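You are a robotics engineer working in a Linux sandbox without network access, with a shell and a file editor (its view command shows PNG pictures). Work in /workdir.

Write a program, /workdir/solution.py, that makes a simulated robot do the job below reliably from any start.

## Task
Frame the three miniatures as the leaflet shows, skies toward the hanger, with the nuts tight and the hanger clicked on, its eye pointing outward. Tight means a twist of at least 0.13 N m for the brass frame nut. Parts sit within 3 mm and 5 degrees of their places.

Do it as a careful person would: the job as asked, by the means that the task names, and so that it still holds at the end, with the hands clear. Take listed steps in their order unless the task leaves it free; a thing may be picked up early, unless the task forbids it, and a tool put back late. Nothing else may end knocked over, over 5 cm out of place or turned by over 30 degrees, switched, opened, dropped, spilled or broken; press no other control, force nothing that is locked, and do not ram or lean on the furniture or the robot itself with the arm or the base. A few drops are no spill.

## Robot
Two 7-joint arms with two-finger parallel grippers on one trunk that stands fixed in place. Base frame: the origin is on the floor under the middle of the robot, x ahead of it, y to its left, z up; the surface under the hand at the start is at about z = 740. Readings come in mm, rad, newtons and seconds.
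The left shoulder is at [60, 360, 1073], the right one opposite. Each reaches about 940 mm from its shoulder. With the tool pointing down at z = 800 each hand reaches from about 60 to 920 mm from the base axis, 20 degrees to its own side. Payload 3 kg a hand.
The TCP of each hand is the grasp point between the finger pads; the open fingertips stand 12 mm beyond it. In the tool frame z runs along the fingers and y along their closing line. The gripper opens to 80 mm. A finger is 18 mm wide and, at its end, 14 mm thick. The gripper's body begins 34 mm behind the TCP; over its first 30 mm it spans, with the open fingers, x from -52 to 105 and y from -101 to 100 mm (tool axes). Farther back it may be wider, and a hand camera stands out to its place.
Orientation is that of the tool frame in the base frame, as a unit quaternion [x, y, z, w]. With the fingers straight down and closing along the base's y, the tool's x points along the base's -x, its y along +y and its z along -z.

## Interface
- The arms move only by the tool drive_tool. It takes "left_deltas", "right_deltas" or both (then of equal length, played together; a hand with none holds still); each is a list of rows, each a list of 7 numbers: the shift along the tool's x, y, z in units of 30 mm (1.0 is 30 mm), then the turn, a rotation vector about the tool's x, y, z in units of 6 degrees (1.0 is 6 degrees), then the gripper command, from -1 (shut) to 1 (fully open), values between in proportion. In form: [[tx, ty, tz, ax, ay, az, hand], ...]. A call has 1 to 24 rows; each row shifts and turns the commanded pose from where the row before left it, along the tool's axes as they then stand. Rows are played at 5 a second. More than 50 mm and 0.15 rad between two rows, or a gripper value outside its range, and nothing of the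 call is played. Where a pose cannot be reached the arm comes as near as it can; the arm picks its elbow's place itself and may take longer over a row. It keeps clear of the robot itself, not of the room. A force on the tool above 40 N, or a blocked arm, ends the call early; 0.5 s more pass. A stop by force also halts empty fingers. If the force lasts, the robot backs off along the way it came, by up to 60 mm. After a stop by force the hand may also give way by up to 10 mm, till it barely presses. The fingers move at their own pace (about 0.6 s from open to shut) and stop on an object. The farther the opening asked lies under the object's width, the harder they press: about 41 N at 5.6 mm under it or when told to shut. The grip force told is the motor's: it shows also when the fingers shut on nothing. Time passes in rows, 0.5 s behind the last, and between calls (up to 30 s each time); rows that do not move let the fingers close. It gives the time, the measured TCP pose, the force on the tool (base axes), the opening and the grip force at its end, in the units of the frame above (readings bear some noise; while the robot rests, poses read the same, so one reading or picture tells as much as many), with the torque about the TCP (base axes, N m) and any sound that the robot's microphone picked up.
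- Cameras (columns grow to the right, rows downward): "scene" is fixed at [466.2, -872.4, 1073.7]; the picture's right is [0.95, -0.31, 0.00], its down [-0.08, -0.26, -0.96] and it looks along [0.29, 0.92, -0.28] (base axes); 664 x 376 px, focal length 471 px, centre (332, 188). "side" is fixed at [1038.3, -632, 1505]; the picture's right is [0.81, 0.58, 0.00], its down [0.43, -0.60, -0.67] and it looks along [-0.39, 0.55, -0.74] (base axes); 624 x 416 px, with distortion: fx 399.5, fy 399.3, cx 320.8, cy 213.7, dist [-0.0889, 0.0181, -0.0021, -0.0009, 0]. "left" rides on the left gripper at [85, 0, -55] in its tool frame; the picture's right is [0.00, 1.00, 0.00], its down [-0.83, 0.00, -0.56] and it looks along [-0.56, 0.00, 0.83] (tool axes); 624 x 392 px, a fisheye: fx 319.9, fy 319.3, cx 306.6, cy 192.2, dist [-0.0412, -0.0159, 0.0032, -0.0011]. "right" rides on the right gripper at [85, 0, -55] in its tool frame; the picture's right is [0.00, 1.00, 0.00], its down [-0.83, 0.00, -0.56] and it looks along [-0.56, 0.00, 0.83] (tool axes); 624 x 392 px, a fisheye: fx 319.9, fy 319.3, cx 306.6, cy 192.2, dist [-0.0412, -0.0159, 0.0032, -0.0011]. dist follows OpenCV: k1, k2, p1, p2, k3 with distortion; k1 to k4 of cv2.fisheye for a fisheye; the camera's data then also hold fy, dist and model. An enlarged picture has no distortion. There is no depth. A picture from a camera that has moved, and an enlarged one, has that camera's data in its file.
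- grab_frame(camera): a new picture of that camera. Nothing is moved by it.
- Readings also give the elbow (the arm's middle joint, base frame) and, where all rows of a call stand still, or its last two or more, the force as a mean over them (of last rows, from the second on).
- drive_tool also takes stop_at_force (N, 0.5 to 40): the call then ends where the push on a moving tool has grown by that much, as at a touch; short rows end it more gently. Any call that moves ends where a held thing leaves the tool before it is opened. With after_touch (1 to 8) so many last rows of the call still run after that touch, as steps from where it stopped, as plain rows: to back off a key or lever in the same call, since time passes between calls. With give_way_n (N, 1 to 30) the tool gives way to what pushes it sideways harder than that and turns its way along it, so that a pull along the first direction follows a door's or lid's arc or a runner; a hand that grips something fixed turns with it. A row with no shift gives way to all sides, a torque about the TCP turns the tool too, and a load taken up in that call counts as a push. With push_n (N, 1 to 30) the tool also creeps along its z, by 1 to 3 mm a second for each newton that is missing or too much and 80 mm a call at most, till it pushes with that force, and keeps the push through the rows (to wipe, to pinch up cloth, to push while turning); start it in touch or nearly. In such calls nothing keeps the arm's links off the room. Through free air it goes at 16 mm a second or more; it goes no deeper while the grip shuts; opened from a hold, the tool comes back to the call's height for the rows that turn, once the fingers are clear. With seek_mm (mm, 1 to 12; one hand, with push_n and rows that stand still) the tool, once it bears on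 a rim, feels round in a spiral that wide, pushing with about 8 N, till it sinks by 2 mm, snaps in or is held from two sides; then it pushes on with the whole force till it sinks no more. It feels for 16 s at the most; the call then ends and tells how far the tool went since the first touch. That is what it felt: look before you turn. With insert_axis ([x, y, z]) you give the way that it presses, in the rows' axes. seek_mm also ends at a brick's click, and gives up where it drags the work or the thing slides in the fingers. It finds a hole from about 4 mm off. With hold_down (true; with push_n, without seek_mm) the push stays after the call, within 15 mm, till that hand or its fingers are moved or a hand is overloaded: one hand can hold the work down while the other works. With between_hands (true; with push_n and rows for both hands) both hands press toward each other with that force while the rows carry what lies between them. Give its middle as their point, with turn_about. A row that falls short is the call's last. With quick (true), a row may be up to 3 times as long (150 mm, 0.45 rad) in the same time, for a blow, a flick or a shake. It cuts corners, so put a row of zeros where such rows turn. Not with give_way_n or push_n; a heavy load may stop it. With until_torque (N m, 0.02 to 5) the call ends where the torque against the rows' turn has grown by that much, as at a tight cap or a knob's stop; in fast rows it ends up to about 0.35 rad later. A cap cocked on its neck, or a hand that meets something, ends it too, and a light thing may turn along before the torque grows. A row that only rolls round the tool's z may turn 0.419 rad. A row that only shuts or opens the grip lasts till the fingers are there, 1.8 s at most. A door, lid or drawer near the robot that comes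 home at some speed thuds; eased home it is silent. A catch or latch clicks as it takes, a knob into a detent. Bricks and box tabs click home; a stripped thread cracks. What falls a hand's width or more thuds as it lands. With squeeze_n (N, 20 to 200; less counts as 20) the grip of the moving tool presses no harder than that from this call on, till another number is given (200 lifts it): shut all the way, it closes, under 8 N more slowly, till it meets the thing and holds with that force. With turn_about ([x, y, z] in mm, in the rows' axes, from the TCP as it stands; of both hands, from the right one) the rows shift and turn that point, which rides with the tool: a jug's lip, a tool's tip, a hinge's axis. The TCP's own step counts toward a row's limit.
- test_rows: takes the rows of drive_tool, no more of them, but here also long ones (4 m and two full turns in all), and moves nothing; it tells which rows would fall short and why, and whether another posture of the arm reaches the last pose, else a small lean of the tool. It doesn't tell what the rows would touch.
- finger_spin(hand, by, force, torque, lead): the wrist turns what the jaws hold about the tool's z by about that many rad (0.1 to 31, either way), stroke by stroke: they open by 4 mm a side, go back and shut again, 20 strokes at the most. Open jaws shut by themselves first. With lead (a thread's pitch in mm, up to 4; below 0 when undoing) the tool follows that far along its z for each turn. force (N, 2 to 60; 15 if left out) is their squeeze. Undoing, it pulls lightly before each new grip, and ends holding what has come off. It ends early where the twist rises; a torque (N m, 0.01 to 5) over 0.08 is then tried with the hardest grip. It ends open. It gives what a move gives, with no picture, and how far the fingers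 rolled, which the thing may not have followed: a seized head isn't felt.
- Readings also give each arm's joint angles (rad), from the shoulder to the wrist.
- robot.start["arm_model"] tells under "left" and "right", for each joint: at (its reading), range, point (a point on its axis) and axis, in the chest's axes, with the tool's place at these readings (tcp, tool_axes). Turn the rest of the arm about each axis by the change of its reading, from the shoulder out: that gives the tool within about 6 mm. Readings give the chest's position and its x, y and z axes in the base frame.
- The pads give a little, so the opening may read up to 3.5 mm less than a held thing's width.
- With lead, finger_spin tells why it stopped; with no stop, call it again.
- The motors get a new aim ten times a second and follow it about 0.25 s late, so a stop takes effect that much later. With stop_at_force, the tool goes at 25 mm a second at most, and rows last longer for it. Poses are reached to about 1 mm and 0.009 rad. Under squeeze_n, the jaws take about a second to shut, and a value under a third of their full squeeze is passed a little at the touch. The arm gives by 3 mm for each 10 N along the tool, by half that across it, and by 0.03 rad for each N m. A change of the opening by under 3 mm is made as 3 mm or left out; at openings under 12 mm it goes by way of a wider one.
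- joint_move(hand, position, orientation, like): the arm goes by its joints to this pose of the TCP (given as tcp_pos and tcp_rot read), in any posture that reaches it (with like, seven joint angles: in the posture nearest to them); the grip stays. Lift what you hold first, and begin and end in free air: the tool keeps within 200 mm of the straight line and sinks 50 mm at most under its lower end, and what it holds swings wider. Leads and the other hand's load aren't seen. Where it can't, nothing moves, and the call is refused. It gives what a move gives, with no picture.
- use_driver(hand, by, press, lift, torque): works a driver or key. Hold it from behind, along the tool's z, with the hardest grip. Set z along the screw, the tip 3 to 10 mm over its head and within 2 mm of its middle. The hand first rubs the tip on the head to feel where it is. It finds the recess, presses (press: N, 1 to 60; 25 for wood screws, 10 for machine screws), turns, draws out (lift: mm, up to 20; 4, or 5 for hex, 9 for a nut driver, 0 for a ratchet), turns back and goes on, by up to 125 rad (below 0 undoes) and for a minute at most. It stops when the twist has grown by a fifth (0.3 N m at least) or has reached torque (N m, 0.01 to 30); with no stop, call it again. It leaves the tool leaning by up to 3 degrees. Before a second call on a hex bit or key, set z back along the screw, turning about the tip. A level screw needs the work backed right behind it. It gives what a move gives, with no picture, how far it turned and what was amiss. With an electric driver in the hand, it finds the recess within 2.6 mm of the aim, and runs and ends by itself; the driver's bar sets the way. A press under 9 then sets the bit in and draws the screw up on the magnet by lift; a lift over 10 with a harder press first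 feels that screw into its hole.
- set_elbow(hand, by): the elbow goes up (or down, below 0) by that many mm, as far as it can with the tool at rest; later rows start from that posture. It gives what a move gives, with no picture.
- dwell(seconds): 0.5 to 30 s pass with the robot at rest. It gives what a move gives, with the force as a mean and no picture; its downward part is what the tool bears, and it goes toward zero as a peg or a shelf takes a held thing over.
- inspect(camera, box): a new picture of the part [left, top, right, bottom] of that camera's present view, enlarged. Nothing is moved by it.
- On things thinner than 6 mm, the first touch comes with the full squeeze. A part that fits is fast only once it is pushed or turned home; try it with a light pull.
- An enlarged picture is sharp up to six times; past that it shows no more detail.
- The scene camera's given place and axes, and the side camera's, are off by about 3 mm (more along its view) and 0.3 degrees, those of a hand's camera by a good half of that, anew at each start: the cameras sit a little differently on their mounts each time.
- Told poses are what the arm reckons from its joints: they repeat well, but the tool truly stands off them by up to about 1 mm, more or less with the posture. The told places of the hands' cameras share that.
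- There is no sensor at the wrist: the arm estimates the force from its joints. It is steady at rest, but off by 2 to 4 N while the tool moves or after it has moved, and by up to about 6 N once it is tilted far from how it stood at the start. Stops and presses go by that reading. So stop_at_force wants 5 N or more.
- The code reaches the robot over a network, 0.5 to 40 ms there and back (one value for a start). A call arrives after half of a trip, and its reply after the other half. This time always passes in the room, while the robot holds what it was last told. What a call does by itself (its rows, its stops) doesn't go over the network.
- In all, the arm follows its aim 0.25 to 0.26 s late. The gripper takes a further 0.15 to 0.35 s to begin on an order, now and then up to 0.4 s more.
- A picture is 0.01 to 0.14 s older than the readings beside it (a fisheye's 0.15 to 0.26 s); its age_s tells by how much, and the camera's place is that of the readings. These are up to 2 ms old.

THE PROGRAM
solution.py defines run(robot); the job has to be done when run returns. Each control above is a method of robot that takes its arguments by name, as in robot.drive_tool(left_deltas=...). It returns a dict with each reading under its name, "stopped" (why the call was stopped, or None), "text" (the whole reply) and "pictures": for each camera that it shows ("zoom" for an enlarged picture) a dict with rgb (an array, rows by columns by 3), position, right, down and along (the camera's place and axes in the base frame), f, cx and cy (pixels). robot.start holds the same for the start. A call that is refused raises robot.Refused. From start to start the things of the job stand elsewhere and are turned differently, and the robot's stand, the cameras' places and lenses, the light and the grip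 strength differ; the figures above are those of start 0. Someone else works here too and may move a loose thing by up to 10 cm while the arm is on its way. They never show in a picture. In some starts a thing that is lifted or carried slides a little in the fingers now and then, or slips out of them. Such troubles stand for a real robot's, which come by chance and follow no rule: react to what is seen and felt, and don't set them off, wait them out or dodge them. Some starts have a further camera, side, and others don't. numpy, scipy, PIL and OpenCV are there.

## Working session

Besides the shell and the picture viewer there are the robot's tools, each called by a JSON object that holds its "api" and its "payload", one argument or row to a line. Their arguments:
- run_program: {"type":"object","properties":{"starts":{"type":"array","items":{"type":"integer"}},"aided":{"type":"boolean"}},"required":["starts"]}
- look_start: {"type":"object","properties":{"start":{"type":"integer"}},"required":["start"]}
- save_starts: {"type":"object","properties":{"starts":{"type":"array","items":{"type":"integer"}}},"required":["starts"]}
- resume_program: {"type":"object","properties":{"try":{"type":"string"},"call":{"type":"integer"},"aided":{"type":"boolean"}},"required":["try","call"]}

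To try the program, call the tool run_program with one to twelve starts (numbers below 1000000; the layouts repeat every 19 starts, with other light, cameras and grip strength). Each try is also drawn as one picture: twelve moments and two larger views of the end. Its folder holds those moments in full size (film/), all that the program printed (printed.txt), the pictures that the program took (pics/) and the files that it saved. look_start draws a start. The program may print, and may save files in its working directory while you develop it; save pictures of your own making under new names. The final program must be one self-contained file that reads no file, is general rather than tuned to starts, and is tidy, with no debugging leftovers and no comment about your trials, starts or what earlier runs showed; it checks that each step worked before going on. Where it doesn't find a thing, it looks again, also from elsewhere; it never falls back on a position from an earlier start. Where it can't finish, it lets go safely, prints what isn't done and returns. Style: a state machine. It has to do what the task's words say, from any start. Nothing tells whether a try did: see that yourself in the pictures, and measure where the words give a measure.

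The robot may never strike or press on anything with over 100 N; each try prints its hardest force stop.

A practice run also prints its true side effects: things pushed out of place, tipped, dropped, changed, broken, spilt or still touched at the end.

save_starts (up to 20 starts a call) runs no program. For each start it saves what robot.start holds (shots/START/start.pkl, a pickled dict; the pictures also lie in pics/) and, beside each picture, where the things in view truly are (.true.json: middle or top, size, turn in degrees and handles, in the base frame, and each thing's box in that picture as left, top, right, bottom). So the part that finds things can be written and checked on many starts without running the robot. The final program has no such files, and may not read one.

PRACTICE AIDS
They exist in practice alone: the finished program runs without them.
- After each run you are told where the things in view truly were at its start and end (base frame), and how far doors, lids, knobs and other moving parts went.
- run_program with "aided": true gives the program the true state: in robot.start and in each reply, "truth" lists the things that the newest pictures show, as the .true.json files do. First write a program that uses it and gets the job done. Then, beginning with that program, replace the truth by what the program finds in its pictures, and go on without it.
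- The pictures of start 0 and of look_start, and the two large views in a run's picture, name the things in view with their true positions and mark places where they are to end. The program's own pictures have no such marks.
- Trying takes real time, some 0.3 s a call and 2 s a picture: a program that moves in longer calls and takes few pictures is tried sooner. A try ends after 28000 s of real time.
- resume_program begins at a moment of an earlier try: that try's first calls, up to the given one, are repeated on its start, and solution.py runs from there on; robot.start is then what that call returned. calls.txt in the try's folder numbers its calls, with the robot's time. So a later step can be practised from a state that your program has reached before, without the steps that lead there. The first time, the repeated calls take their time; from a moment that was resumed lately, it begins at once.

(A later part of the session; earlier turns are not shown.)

View /workdir/dev/v.png

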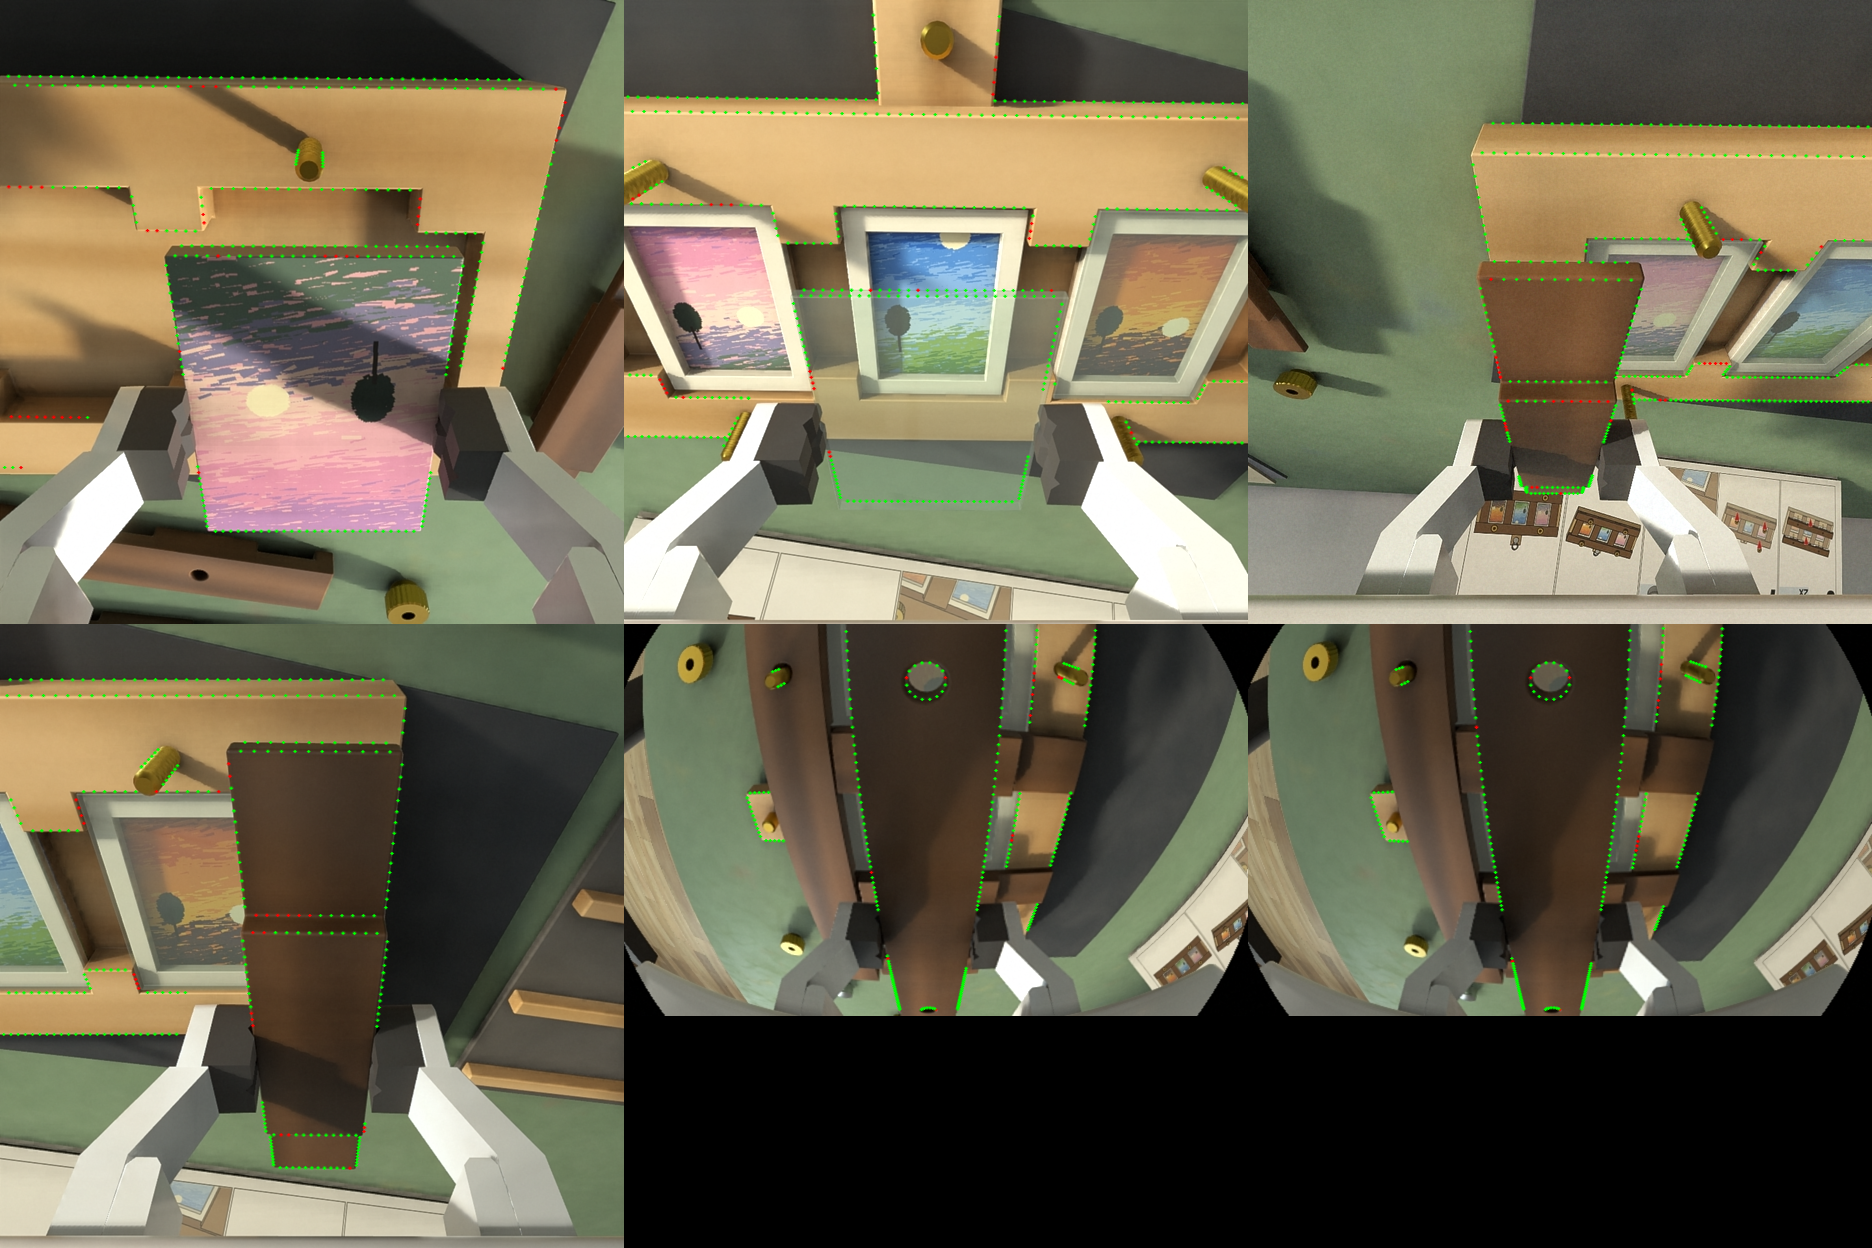

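```bash
cd /workdir; ls; wc -l src/*.py dev/*.py; cat src/a_geometry.py src/b_parts.py
```

```text
dev
pics
runs
shots
solution.py
src
start0
   109 src/a_geometry.py
   201 src/b_parts.py
   170 src/c_fitting.py
   169 src/d_finding.py
   170 src/e_arm.py
   220 src/f_planning.py
   354 src/g_job.py
    86 dev/base.py
    41 dev/dry.py
    21 dev/e1.py
    34 dev/e2.py
    33 dev/e3.py
    40 dev/e4.py
    23 dev/e5.py
    96 dev/e6.py
   120 dev/e7.py
     6 dev/ed.py
    27 dev/g1.py
    15 dev/g2.py
    43 dev/g3.py
    32 dev/g4.py
    36 dev/g5.py
    14 dev/g6.py
    56 dev/lib0.py
    17 dev/mo.py
    12 dev/mont.py
    13 dev/shape0.py
     7 dev/t.py
    28 dev/t2.py
    14 dev/tfind.py
    20 dev/u.py
    45 dev/w.py
    63 dev/wrap.py
    69 dev/x.py
  2404 total
import copy
import itertools
from dataclasses import dataclass, replace

import cv2
import numpy as np
from scipy.spatial.transform import Rotation


# ------------------------------------------------------------------ geometry
# A pose is a 4 x 4 matrix. Lengths are in mm, angles in degrees.

def shift(x=0.0, y=0.0, z=0.0):
    pose = np.eye(4)
    pose[:3, 3] = x, y, z
    return pose


def turn(x=0.0, y=0.0, z=0.0):
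    """The pose that turns by a rotation vector."""
    pose = np.eye(4)
    pose[:3, :3] = cv2.Rodrigues(np.radians([x, y, z]))[0]
    return pose


def lying(x, y, z, yaw):
    return shift(x, y, z) @ turn(z=yaw)


def inverse(pose):
    return np.linalg.inv(pose)


def moved(pose, points):
    return np.asarray(points, float) @ pose[:3, :3].T + pose[:3, 3]


def rotation_vector(pose):
    return Rotation.from_matrix(pose[:3, :3]).as_rotvec(degrees=True)


def yaw_of(pose):
    return float(np.degrees(np.arctan2(-pose[0, 1], pose[1, 1])))


def lean_of(pose):
    return float(np.degrees(np.arccos(min(1.0, abs(pose[2, 2])))))


def levelled(pose):
    return lying(*pose[:3, 3], yaw_of(pose))


def wrapped(angle, period=360.0):
    return (angle + period / 2) % period - period / 2


def apart(a, b):
    """How far two poses are apart when seen from above."""
    return float(np.hypot(*(a[:2, 3] - b[:2, 3])))


def box(x, y, z):
    """A box as its two corners; each side is a (low, high) pair or a size about zero."""
    return np.array([s if isinstance(s, tuple) else (-s / 2, s / 2) for s in (x, y, z)], float).T


def corners(solid):
    return np.array(list(itertools.product(*solid.T)))


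def outline(points, z):
    """The edges of a closed level polygon."""
    ring = np.array([(x, y, z) for x, y in points], float)
    return list(zip(ring, np.roll(ring, -1, axis=0)))


def rectangle(length, width, z):
    x, y = length / 2, width / 2
    return outline([(x, y), (-x, y), (-x, -y), (x, -y)], z)


def circle(x, y, z, diameter, sides=24):
    angles = np.arange(sides) * 2 * np.pi / sides
    radius = diameter / 2 / np.cos(np.pi / sides)
    return outline(zip(x + radius * np.cos(angles), y + radius * np.sin(angles)), z)


def hidden(points, eye, pose, solids, margin):
    """Which points the boxes at that pose, grown by the margin, hide from the eye."""
    back = inverse(pose)
    points, eye = moved(back, points), moved(back, eye)
    rays = eye - points + 1e-9
    covered = np.zeros(len(points), bool)
    for low, high in solids:
        a, b = (low - margin - points) / rays, (high + margin - points) / rays
        enter, leave = np.minimum(a, b).max(axis=1), np.maximum(a, b).min(axis=1)
        covered |= (enter < leave) & (leave > 0) & (enter < 1)
    return covered


FINGERS_DOWN = turn(y=180)


def tool_pose(x, y, z, yaw=0.0, tilt=0.0):
    """Fingers down, closing along y at yaw 0; a positive tilt raises the camera's side."""
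    return lying(x, y, z, yaw) @ FINGERS_DOWN @ turn(y=tilt)



# ------------------------------------------------------------------ the kit and the hand

class Shape:
    """The boxes that a thing fills, and points along its edges. Posts are upright cylinders,
    (x, y, diameter, bottom, top), whose sides show as edges only where a look grazes them."""

    def __init__(self, solids, edges, posts=(), spacing=2.0):
        lines = [(a, b, (0, 0)) for a, b in edges]
        for (x, y, diameter, *heights), angle in itertools.product(posts, np.radians(range(0, 360, 10))):
            outward = np.array([np.cos(angle), np.sin(angle)])
            lines.append((*[(*((x, y) + outward * diameter / 2), z) for z in heights], outward))
        rows = []
        for start, end, outward in lines:
            way = np.subtract(end, start)
            length = np.linalg.norm(way)
            shares = np.linspace(0, 1, max(1, int(length / spacing)) + 2)[1:-1]
            rows += [(*(start + share * way), *(way / length), *outward) for share in shares]
        self.solids = solids
        self.points, self.tangents, self.outward = np.split(np.array(rows), [3, 6], axis=1)

    def bounds(self, margin):
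        return np.array([self.points.min(axis=0) - margin, self.points.max(axis=0) + margin])

    def covered(self, other, pose):
        """This shape, hidden where the other one lies on it."""
        shape = copy.copy(self)
        shape.solids = self.solids + [np.sort(moved(pose, solid), axis=0) for solid in other.solids]
        return shape

    def joined(self, other, pose):
        shape = self.covered(other, pose)
        shape.points = np.r_[self.points, moved(pose, other.points)]
        shape.tangents = np.r_[self.tangents, other.tangents @ pose[:3, :3].T]
        shape.outward = np.r_[self.outward, other.outward @ pose[:2, :2].T]
        return shape


def mirrored(solids, axis):
    """The boxes together with their mirror images."""
    flip = np.where(np.arange(3) == axis, -1, 1)
    return [*solids, *(np.sort(solid * flip, axis=0) for solid in solids)]


def cylinder(x, y, diameter, z):
    """Boxes that nearly fill an upright cylinder."""
    return [box(diameter * np.cos(angle), diameter * np.sin(angle), z) + (x, y, 0)
            for angle in np.radians([15, 30, 45, 60, 75])]


def flat_shape(bottom, top):
    return Shape([box(79.85, 55.9, (0, top))], rectangle(79.85, 55.9, top) + rectangle(79.85, 55.9, bottom))


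def spacer_shape():
    solids = [box((32, 39.95), 55.95, (0, 3.9)), box(79.9, (21, 27.97), (0, 3.9))]
    edges = [rectangle(*size, z) for size in ((79.9, 55.95), (64, 42)) for z in (0.5, 3.9)]
    return Shape(mirrored(solids[:1], 0) + mirrored(solids[1:], 1), sum(edges, []))


def bar_shape():
    solids = [box(56, 18, (0, 7.5)), box(131.8, 25.9, (7.5, 11.9)), box(70.5, 25.9, (7.5, 16.85))]
    edges = rectangle(131.8, 25.9, 7.5) + rectangle(70.5, 25.9, 16.85)
    for side in (-1, 1):
        edges += [np.add(edge, (side * 50.575, 0, 0)) for edge in rectangle(30.65, 25.9, 11.9)]
    return Shape(solids, edges)


def rail_shape():
    holes = circle(76, 0, 9.9, 7.5, 16) + circle(-76, 0, 9.9, 7.5, 16)
    return Shape([box(273.8, 29.9, (0, 9.9))], rectangle(273.8, 29.9, 9.9) + holes)


def nut_shape():
    edges = circle(0, 0, 13, 19.6, 48) + circle(0, 0, 13, 6.6) + circle(0, 0, 4.4, 20.4)
    return Shape(cylinder(0, 0, 20, (4, 12.5)) + [box(10, 10, (0, 13))], edges)


def hanger_shape():
    cap = circle(0, 0, 12, 18, 48) + circle(0, 0, 9.2, 18, 32) + circle(0, 0, 0.5, 18, 48)
    eye = circle(18, 0, 3, 19.6, 48) + circle(18, 0, 3, 13.85, 36)
    return Shape(cylinder(0, 0, 18, (0, 12)) + cylinder(18, 0, 19, (0, 3)), cap + eye, [(0, 0, 18, 0, 11)], 1)


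def frame_shape():
    top, pocket, channel, half_width, end = 21.85, 40.72, 28.58, 28.84, 123.5
    rim, teeth = [(channel, -end)], [-end]
    for y in sorted(POCKETS):
        low, high = y - half_width, y + half_width
        rim += [(channel, low), (pocket, low), (pocket, high), (channel, high)]
        teeth += [low, high]
    rim, teeth = rim + [(channel, end)], teeth + [end]
    edges = outline(rim + [(-x, -y) for x, y in rim], top)
    edges += rectangle(131.6, 273.9, top) + rectangle(131.6, 273.9, 0)
    edges += outline([(66, -15.9), (95.9, -15.9), (95.9, 15.9), (66, 15.9)], 9.7)[:3]
    side = [box((pocket, 65.8), 273.9, (0, top))]
    side += [box((channel, pocket), span, (0, top)) for span in zip(teeth[::2], teeth[1::2])]
    solids = mirrored(side, 0) + mirrored([box(131.6, (end, 136.95), (0, top))], 1)
    solids += [box(90, 260, (0, 10)), box((60, 95.9), 31.8, (0, 9.7)), box((79, 85), 6, (0, 19))]
    solids += [box(4, 4, (0, STUD_TOP)) + (x, y, 0) for x, y in STUDS]
    return Shape(solids, edges, [(x, y, 6, 22, 40) for x, y in STUDS], 3)


def post_shape(diameter, length, bevel, edges=()):
    """A stud or peg with a bevelled tip, from the middle of that tip."""
    solids = cylinder(0, 0, diameter, (-length, -bevel)) + cylinder(0, 0, diameter - 2, (-length, 0))
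    tip = circle(0, 0, 0, diameter - 2) + circle(0, 0, -bevel, diameter)
    return Shape(solids, tip + list(edges), [(0, 0, diameter, -length, -2)], 0.7)


@dataclass(eq=False)
class Kind:
    name: str
    shape: Shape
    count: int
    period: float            # it looks the same after this turn; 0 if it is round
    swatches: list           # points on it, each with its tint less the table's
    width: float = 56.0      # between the fingers
    tips: float = 0.0        # how high above its underside the fingertips hold it
    lead_in: float = 0.0     # how high above its seat it first meets the frame
    tilts: tuple = (0, 4, 8, 12)  # of the hand that seats it
    slides: tuple = (0,)     # of the grip along it
    standoff: float = 55.0   # from how far above the grip it is looked at

    def __post_init__(self):
        self.radius = np.hypot(*self.shape.points[:, :2].T).max()
        self.swing = np.degrees(4 / self.radius) if self.period else 0  # moves its rim by 4 mm


TABLE = 740.0
POCKETS = (76, 0, -76)
STUDS = ((51, 76), (-51, -76), (-51, 76), (51, -76))
STUD_TOP = 42.0
PEG_TIP = shift(81.9, 0, 19.1)
STUD = post_shape(6.0, 9, 1.5)
PEG = post_shape(8.0, 9, 1.1)


def miniature(name, sky, ground):
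    swatches = [((30, 0, 5), sky), ((-30, 0, 5), ground)]
    return Kind(f"{name} miniature", TILE, 1, 360, swatches, tips=0.5, lead_in=12)


TILE = flat_shape(0.45, 4.95)
WALNUT, BEECH, CREAM = (0.39, -0.03, -0.14), (0.33, -0.12, 0.03), (0.17, 0.11)
BRASS, STEEL = (0.37, -0.7), (0.15, 0.2)
PINK = miniature("pink", (0.46, 0.43), (0.12, 0.19))
BLUE = miniature("blue", (-0.27, 0.63), (-0.19, -0.3))
ORANGE = miniature("orange", (0.87, -0.27), (0.38, 0.16))
SPACER = Kind("spacer", spacer_shape(), 3, 180, [((x, 0, 4), CREAM) for x in (-36, 36)], tips=0.2, lead_in=7)
PANE = Kind("pane", flat_shape(0.7, 2.8), 3, 180, [], tips=-0.2, lead_in=3)
BAR = Kind("bar", bar_shape(), 4, 180, [((x, 0, 14), WALNUT) for x in (-50, 0, 50)], width=26, tips=9,
           lead_in=8, tilts=(0, 8, 16), slides=(0, 15))
RAIL = Kind("rail", rail_shape(), 2, 180, [((x, 0, 10), WALNUT) for x in (-120, -40, 40, 120)], width=30,
            tips=2.5, lead_in=20, tilts=(0, 6), standoff=110)
NUT = Kind("nut", nut_shape(), 4, 0, [((x, 0, 13), BRASS) for x in (-6.5, 6.5)], width=21, tips=3,
           lead_in=10, tilts=(0,), standoff=40)
HANGER = Kind("hanger", hanger_shape(), 1, 360, [((0, 0, 12), STEEL)], width=18, tips=3, lead_in=9,
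              tilts=(0,), standoff=40)
FRAME = Kind("frame", frame_shape(), 1, 360, standoff=110,
             swatches=[((x, side * y, z), BEECH) for x, y, z in ((-20, 131, 22), (20, 131, 22), (88, 8, 10))
                       for side in (-1, 1)])
FLATS = (PINK, BLUE, ORANGE, SPACER, PANE)
KINDS = (FRAME, RAIL, BAR, *FLATS, NUT, HANGER)
NUT_PITCH, NUT_TORQUE = 1.0, 0.2

# The leaflet's steps: each part with its seat in the frame, whose x points to the hanger.
LEAFLET = ([(kind, shift(0, y, 10)) for kind, y in zip((PINK, BLUE, ORANGE), POCKETS)]
           + [(SPACER, shift(0, y, 15)) for y in POCKETS]
           + [(PANE, shift(0, y, 19)) for y in POCKETS]
           + [(BAR, shift(0, y, 14.2)) for y in (114, 38, -38, -114)]
           + [(RAIL, lying(x, 0, 22, 90)) for x in (51, -51)]
           + [(NUT, shift(x, y, 32)) for x, y in STUDS]
           + [(HANGER, shift(81.9, 0, 10))])

FINGERTIP, OPEN = 12.4, 80.0
LONG_REACH = (0, 8, 16, 24, 30, 36, 40)  # tilts of the hand that lengthen its reach
HAND_BODY = [box((-56, 36), 210, (-150, -31)), box((32, 116), 58, (-150, -41))]  # with its camera


def finger_shape(gap):
    edges = [((8.24, 1.5, 9.84), (8.24, 12.5, 9.84)), ((8.77, 9.51, 6.2), (8.77, 9.51, -5.8)),
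             ((8.81, 14.39, 5.2), (8.81, 14.46, -5.8)), ((8.0, 8.1, -6.06), (-8.0, 8.1, -6.06)),
             ((-8.41, 1.0, -5.87), (-8.41, 7.5, -5.87)), ((9.08, 16.72, -7.8), (9.78, 21.98, -16.8)),
             ((-9.2, 9.06, -7.8), (-10.01, 14.28, -16.8))]
    return Shape([], [[(x, side * (gap / 2 + y - 0.05), z) for x, y, z in edge]
                      for edge in edges for side in (-1, 1)], spacing=0.7)


def hand_blockers(gap):
    """What the hand hides from its own camera."""
    finger = [box(20, (-1, 15.5), (-12, 13)), box(22, (8, 23), (-16, -4)), box(24, (13, 30), (-42, -12))]
    return [box((-45, 23), 200, (-100, -32.5))] + mirrored(np.add(finger, (0, gap / 2, 0)), 1)


def hand_solids(gap):
    """The room that the hand takes up."""
    finger = [box(13, (0, 14.5), (0, FINGERTIP)), box(18, (0, 14.5), (-40, 10)),
              box(20, (0, 22), (-40, -7)), box(22, (0, 29), (-40, -17))]
    return HAND_BODY + mirrored(np.add(finger, (0, gap / 2, 0)), 1)
```

```bash
cd /workdir; cat src/c_fitting.py src/d_finding.py
```

```text
# ------------------------------------------------------------------ pictures

def fisheye_pixels(rays, lens):
    """Where rays, given in the camera's axes, fall in a fisheye picture."""
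    sideways = np.hypot(rays[..., 0], rays[..., 1]) + 1e-9
    angle = np.arctan2(sideways, rays[..., 2])
    radius = angle * np.polyval([*lens["dist"][::-1], 1.0], np.minimum(angle, 1.2) ** 2)
    flat = rays[..., :2] * (radius / sideways)[..., None]
    return flat * (lens["f"], lens["fy"]) + (lens["cx"], lens["cy"])


def camera_pose(picture):
    pose = np.eye(4)
    pose[:3] = np.c_[picture["right"], picture["down"], picture["along"], picture["position"]]
    return pose


def sample(image, pixels):
    """The image's values at a two-dimensional array of pixel positions."""
    return cv2.remap(image, pixels.astype(np.float32), None, cv2.INTER_LINEAR,
                     borderMode=cv2.BORDER_REPLICATE)


def tint_of(rgb):
    """Red and blue against green, which light and shade leave much the same, then the brightness."""
    return np.log(rgb + 8.0) @ np.float32([[1, 0, 0], [-1, -1, 0.3], [0, 1, 0]])


class View:
    """A picture with its camera, and the things known to stand in its way as (pose, boxes)."""

    def __init__(self, picture, pose, blockers=(), table_tint=None):
        self.picture, self.pose, self.blockers, self.table_tint = picture, pose, list(blockers), table_tint
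        self.eye = pose[:3, 3]
        self.image = cv2.GaussianBlur(picture["rgb"].astype(np.float32), (0, 0), 0.8)
        self.size = np.array(self.image.shape[1::-1])
        self.slopes = [cv2.Sobel(self.image, -1, *order, scale=1 / 8) for order in ((1, 0), (0, 1))]

    def project(self, points):
        rays, lens = moved(inverse(self.pose), points), self.picture
        if lens.get("model") == "fisheye":
            return fisheye_pixels(rays, lens) - 0.5
        flat = rays[..., :2] / np.maximum(rays[..., 2:], 1e-3)
        return flat * lens["f"] + (lens["cx"] - 0.5, lens["cy"] - 0.5)

    def colours(self, points):
        return sample(self.image, self.project(points)[None])[0]

    def shows(self, points):
        pixels = self.project(points)
        seen = ((pixels > 3) & (pixels < self.size - 4)).all(axis=1)
        rays = points - self.eye
        seen &= rays @ self.pose[:3, 2] > 0.58 * np.linalg.norm(rays, axis=1)
        for pose, solids in self.blockers:
            seen[seen] = ~hidden(points[seen], self.eye, pose, solids, 0.0)
        return seen


# ------------------------------------------------------------------ fitting edges

@dataclass
class Fit:
    pose: np.ndarray
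    support: float      # the share of the visible edges that the picture bears out
    spread: np.ndarray  # how uncertain the shift (mm) and the turn (degrees) remain


def nudge(step):
    return shift(*step[:3]) @ turn(*step[3:])


def visible_edges(view, shape, pose):
    sight = (moved(inverse(pose), view.eye) - shape.points)[:, :2]
    seen = np.abs((sight * shape.outward).sum(axis=1)) <= np.sin(np.radians(5)) * np.hypot(*sight.T)
    points = moved(pose, shape.points[seen])
    seen[seen] = view.shows(points) & ~hidden(points, view.eye, pose, shape.solids, -0.02)
    return seen


def edge_geometry(view, shape, pose, chosen):
    """Pixels and normals of edge points, and how the pixels move with a nudge of the pose."""
    points = shape.points[chosen]
    pixels = view.project(moved(pose, points))
    along = view.project(moved(pose, points + 0.1 * shape.tangents[chosen])) - pixels
    normals = along[:, ::-1] * (1, -1) / (np.linalg.norm(along, axis=1, keepdims=True) + 1e-9)
    motion = [(view.project(moved(pose @ nudge(step), points)) - pixels) * 100 for step in np.eye(6) / 100]
    return pixels, normals, np.stack(motion, axis=-1)


def edge_offsets(view, pixels, normals, reach):
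    """How far along each normal the likeliest edge lies, and how sure that edge is (0 to 1)."""
    steps = np.arange(-reach - 1, reach + 1.1, 0.5)
    line = pixels[:, None] + steps[:, None] * normals[:, None]
    slope = 0
    for aside in (-3, -1, 1, 3):
        at = line + aside * (normals[:, None, ::-1] * (1, -1))
        slope = slope + sum(sample(view.slopes[k], at) * normals[:, k, None, None] for k in (0, 1)) / 4
    strength = np.linalg.norm(slope, axis=2)
    before, peak, after = strength[:, :-2], strength[:, 1:-1], strength[:, 2:]
    merit = np.sqrt(peak) * np.exp(-0.5 * (steps[1:-1] / reach) ** 2) * ((peak >= before) & (peak > after))
    rows, best = np.arange(len(pixels)), merit.argmax(axis=1)
    before, peak, after = before[rows, best], peak[rows, best], after[rows, best]
    between = 0.25 * (after - before) / np.maximum(2 * peak - before - after, 1e-6)
    sure = np.clip((peak - 0.6) / 1.2, 0, 1) * (merit[rows, best] > 0)
    return steps[best + 1] + np.clip(between, -0.5, 0.5), sure


def search_poses(view, shape, pose, spans, count):
    """The poses, within the spans of a nudge, whose edges lie best on those of the picture."""
    chosen = np.flatnonzero(visible_edges(view, shape, pose))
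    if len(chosen) < 8:
        return [pose]
    pixels, normals, motion = edge_geometry(view, shape, pose, chosen[::1 + len(chosen) // 200])
    travel = np.sqrt((motion ** 2).sum(axis=1).mean(axis=0)) * spans
    pitch = 1.5
    while np.prod(2 * np.round(travel / pitch) + 1) > 8000:
        pitch *= 1.15
    counts = np.round(travel / pitch).astype(int)
    axes = [np.arange(-n, n + 1) * span / max(n, 1) for n, span in zip(counts, spans)]
    steps = np.stack(np.meshgrid(*axes, indexing="ij"), axis=-1).reshape(-1, 6)
    at = (pixels + np.tensordot(steps, motion, (1, 2))).astype(np.float32)
    slope = sum(sample(cv2.GaussianBlur(view.slopes[k], (0, 0), pitch / 2), at)
                * normals[:, k, None].astype(np.float32) for k in (0, 1))
    strength = np.linalg.norm(slope, axis=2)
    remoteness = ((steps / np.maximum(spans, 1e-6)) ** 2).sum(axis=1)
    score = (strength / (strength + 2.5)).mean(axis=1) - 0.01 * remoteness
    found = []
    for _ in range(count):
        best = np.argmax(score)
        found.append(pose @ nudge(steps[best]))
        score[np.abs(at[:, ::8] - at[best, ::8]).max(axis=(1, 2)) < 3 * pitch] = -1
    return found


def fit_pose(view, shape, pose, freedom, reach=3.5):
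    """Pull the shape's edges onto those of the picture; freedom is how far each of the six
    coordinates of a nudge is expected to be off."""
    stiffness = np.diag(1 / np.maximum(freedom, 1e-3) ** 2)
    step = np.zeros(6)
    for within in (reach, reach, 0.6 * reach, 2.0, 2.0):
        now = pose @ nudge(step)
        chosen = visible_edges(view, shape, now)
        if chosen.sum() < 8:
            return Fit(pose, 0.0, np.array(freedom, float))
        pixels, normals, motion = edge_geometry(view, shape, now, chosen)
        offsets, sure = edge_offsets(view, pixels, normals, within)
        effect = np.einsum("pk,pkj->pj", normals, motion)
        change = np.zeros(6)
        for tolerance in np.linspace(1.5 * within, 0.6 * within, 5):
            misses = offsets - effect @ change
            weights = sure * np.clip(1 - (misses / tolerance) ** 2, 0, 1) ** 2
            information = effect.T @ (effect * weights[:, None]) + stiffness
            change = np.linalg.solve(information, effect.T @ (weights * offsets) - stiffness @ step)
        step = step + change
    support = np.mean(sure * (np.abs(offsets - effect @ change) < 0.9))
    return Fit(pose @ nudge(step), float(support), np.sqrt(np.diag(np.linalg.inv(information))))


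def find_pose(view, shape, guess, spans, freedom):
    """The best fit at the guess or within the spans round it."""
    best = fit_pose(view, shape, guess, freedom)
    for rough in search_poses(view, shape, guess, np.array(spans, float), 4):
        if best.support > 0.93:
            break
        fine, = search_poses(view, shape, rough, np.divide(spans, 5), 1)
        fit = fit_pose(view, shape, fine, freedom)
        if fit.support > best.support + 0.02:
            best = fit
    return best



# ------------------------------------------------------------------ finding things

@dataclass(eq=False)
class Thing:
    kind: Kind
    pose: np.ndarray
    eye: np.ndarray = None  # where it was seen from, if its distance from there is uncertain


def grid(xs, ys, z):
    return np.stack([*np.meshgrid(xs, ys, indexing="ij"), np.full((len(xs), len(ys)), z)], axis=-1)


def note_table_tints(views):
    """Find the table's tint in each view of one camera; its hue is the commonest one."""
    points = grid(np.arange(450, 900, 6.0), np.arange(-450, 650, 6.0), TABLE).reshape(-1, 3)
    tints = [tint_of(view.colours(points[view.shows(points)])) for view in views]
    counts, *bins = np.histogram2d(*np.concatenate(tints)[:, :2].T, bins=100, range=[(-1, 1)] * 2)
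    peak = np.unravel_index(cv2.GaussianBlur(counts, (0, 0), 2).argmax(), counts.shape)
    hue = [bins[k][peak[k]] + 0.01 for k in (0, 1)]
    for view, tint in zip(views, tints):
        misses = np.hypot(*(tint[:, :2] - hue).T)
        view.table_tint = np.median(tint[misses < misses.min() + 0.08], axis=0)


class TopView:
    """The table as seen from straight above, each part of it from the nearest view."""
    PITCH = 1.5
    points = grid(np.arange(250, 1080, PITCH), np.arange(-720, 870, PITCH), TABLE + 14)

    def __init__(self, views):
        self.views = views
        size = self.points.shape[:2]
        self.source, bare, nearest = np.full(size, -1), np.zeros(size, np.uint8), np.full(size, 550.0)
        self.edges, self.haze = np.zeros((2, *size, 2), np.float32)
        for index, view in enumerate(views):
            distance = np.linalg.norm(self.points[..., :2] - view.eye[:2], axis=2)
            best = distance < nearest
            best[best] = view.shows(self.points[best])
            rgb = sample(view.image, view.project(self.points))
            tints = tint_of(cv2.blur(rgb, (3, 3))[best]) - view.table_tint
            nearest[best], self.source[best] = distance[best], index
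            bare[best] = np.hypot(tints[:, 0], tints[:, 1]) < 0.13
            self.edges[best], self.haze[best] = (layer[best] for layer in self.edge_fields(rgb))
        self.bare = cv2.morphologyEx(bare, cv2.MORPH_OPEN, np.ones((7, 7)))
        between = np.maximum.accumulate(self.bare) & np.maximum.accumulate(self.bare[::-1])[::-1]
        self.on_table = (cv2.dilate(between, np.ones((21, 1))) > 0) & (self.source >= 0) & (self.points[..., 0] < 1020)

    @classmethod
    def cells(cls, points):
        cells = np.round((points - cls.points[0, 0])[:, :2] / cls.PITCH)
        return tuple(np.clip(cells, 0, np.subtract(cls.points.shape[:2], 1)).T.astype(np.int32))

    @staticmethod
    def edge_fields(rgb):
        """Edges as vectors about 1 long: all of them, at twice the angle at which they run, and
        those of blue, which glass brightens, running with the brighter side to their left."""
        levels = np.log(rgb + 20)
        dx, dy = (cv2.Sobel(levels, -1, *order, scale=1 / 8) for order in ((0, 1), (1, 0)))
        energy = dx * dx + dy * dy + 0.02 ** 2
        doubled = np.dstack([(dy * dy - dx * dx).sum(axis=2), -2 * (dx * dy).sum(axis=2)])
        return (doubled / energy.sum(axis=2, keepdims=True),
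                np.dstack([dy[..., 2], -dx[..., 2]]) / np.sqrt(energy[..., 2:]))

    def matches(self, kind):
        """The places where the outline of that kind of thing shows, the clearest first."""
        shape, stride = kind.shape, 1 if kind.radius < 60 else 2
        pitch = self.PITCH * stride
        edges, fold = (self.haze, 1) if kind is PANE else (self.edges, 2)
        edges = 100 * cv2.GaussianBlur(edges, (0, 0), 0.7 * stride)[::stride, ::stride]
        border, (rows, columns, _) = int(kind.radius / pitch) + 2, edges.shape
        layers = [np.pad((edges @ (np.cos(angle), np.sin(angle))).astype(np.int16), border)
                  for angle in np.radians(np.arange(0, 360, 10 * fold))]
        on_top = np.flatnonzero((shape.tangents[:, 2] == 0) & (shape.points[:, 2] > 1)
                                & ~hidden(shape.points, (0, 0, 1e5), np.eye(4), shape.solids, -0.2))
        on_top = on_top[np.linspace(0, len(on_top) - 1, 50 * stride).astype(int)]
        best, best_yaw = np.zeros((rows, columns), np.int16), np.zeros((rows, columns))
        for yaw in np.arange(0, max(kind.period, 1), np.degrees(1.7 * pitch / kind.radius)):
            cells = np.round(moved(turn(z=yaw), shape.points[on_top])[:, :2] / pitch).astype(int) + border
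            headings = np.degrees(np.arctan2(shape.tangents[on_top, 1], shape.tangents[on_top, 0])) + yaw
            score = np.zeros_like(best)
            for (row, column), heading in zip(cells, headings):
                score += layers[round(heading / 10) % len(layers)][row:row + rows, column:column + columns]
            best_yaw[score > best] = yaw
            best = np.maximum(best, score)
        points, source, on_table = (a[::stride, ::stride] for a in (self.points, self.source, self.on_table))
        peaks = (best == cv2.dilate(best, np.ones((9, 9)))) & (best > 25 * len(on_top)) & on_table
        for cell in sorted(map(tuple, np.argwhere(peaks)), key=lambda cell: -best[cell]):
            view = self.views[source[cell]]
            pose = lying(*points[cell], best_yaw[cell]) @ shift(z=-shape.points[on_top, 2].max())
            yield view, at_height(pose, view.eye, max(pose[2, 3], TABLE))

    def find(self, kind, count, known):
        """Up to so many things of that kind, other than the known ones, the surest first."""
        sightings, sure = [], []
        for view, guess in itertools.islice(self.matches(kind), 150):
            if len(sure) >= count or len(sightings) > count + 12:
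                break
            guess = min((guess, guess @ turn(z=180)), key=lambda pose: unlikeness(view, kind, pose))
            if unlikeness(view, kind, guess) > 1.5 or is_known(kind, guess, known + sure):
                continue
            freedom = (3, 3, kind.radius / 20, 0, 0, kind.swing)
            fit = find_pose(view, kind.shape, guess, (3, 3, 0, 0, 0, kind.swing), freedom)
            alone = self.bare[self.cells(moved(fit.pose, corners(kind.shape.bounds(5))))].mean()
            merit = fit.support - 0.4 * unlikeness(view, kind, fit.pose) ** 2 + 0.15 * alone
            sightings.append((merit, Thing(kind, fit.pose, view.eye)))
            if merit > 0.88:
                sure.append(sightings[-1][1])
        found = []
        for merit, thing in sorted(sightings, key=lambda sighting: -sighting[0]):
            if merit > 0.15 and len(found) < count and not is_known(kind, thing.pose, known + found):
                found.append(thing)
                thing.merit = merit  # DEV
        return found


def at_height(pose, eye, z):
    """The pose, slid to that height along the line of sight."""
    ray = pose[:3, 3] - eye
    return shift(*ray * (z - pose[2, 3]) / ray[2]) @ pose


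def is_known(kind, pose, things):
    """Whether one of the things lies in that place, and might be mistaken for that kind."""
    for thing in things:
        offset = np.abs(inverse(thing.pose) @ pose)[:2, 3]
        if thing.kind is kind or (kind, thing.kind) == (BAR, RAIL):
            if (offset < 0.8 * thing.kind.shape.bounds(0)[1, :2]).all():
                return True
        elif abs(thing.kind.radius - kind.radius) < 20 and offset.max() < 10:
            return True
    return False


def unlikeness(view, kind, pose):
    """How far the colours at that pose are from those of that kind; under 1 they agree."""
    if kind is PANE:
        rim = kind.shape.points
        inward = np.cross((0, 0, 1), kind.shape.tangents) * 3
        inside, outside = (view.colours(moved(pose, rim + step))[:, 2] for step in (inward, -inward))
        return 3 * np.mean(inside < 1.04 * outside)
    patch = grid(*[np.linspace(-0.1, 0.1, 5) * min(kind.radius, 50)] * 2, 0.0).reshape(-1, 3)
    misses = []
    for point, tint in kind.swatches:
        seen = np.median(tint_of(view.colours(moved(pose, patch + point))), axis=0) - view.table_tint
        misses.append(np.linalg.norm(seen[:len(tint)] - tint) / (0.07 + 0.3 * np.hypot(*tint[:2])))
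    return np.mean(misses)


def examine(view, thing):
    """The thing's pose in a close view, or None. It may lie on something else, or lean on it."""
    kind, eye = thing.kind, view.eye if thing.eye is None else thing.eye
    places = [at_height(levelled(thing.pose), eye, TABLE + z) for z in (2, 12, 22, 32)]
    leans = [turn(z=way) @ turn(x=lean) @ turn(z=-way) for lean in (9, 18) for way in range(0, 360, 45)]
    turns = [thing.pose @ turn(z=yaw) for yaw in range(0, 360, 45 if kind is HANGER else 360)]
    best = Fit(thing.pose, 0.0, None)
    for guess in [*turns, *places, *(place @ lean for lean in leans for place in places[1:3])]:
        fit = find_pose(view, kind.shape, guess, (7, 7, 5, 0, 0, 1.2 * kind.swing), (3, 3, 2, 3, 3, kind.swing))
        best = max(best, fit, key=lambda fit: fit.support)
        if best.support > 0.78:
            break
    log("examine", kind.name, best.support, (inverse(thing.pose) @ best.pose)[:3, 3], best.pose[:3, 3], lean_of(best.pose))  # DEV
    if best.support < 0.62:
        return None
    if kind.radius * np.radians(lean_of(best.pose)) < 1.2:
        return fit_pose(view, kind.shape, levelled(best.pose), (1, 1, 1, 0, 0, kind.swing)).pose
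    return best.pose
```

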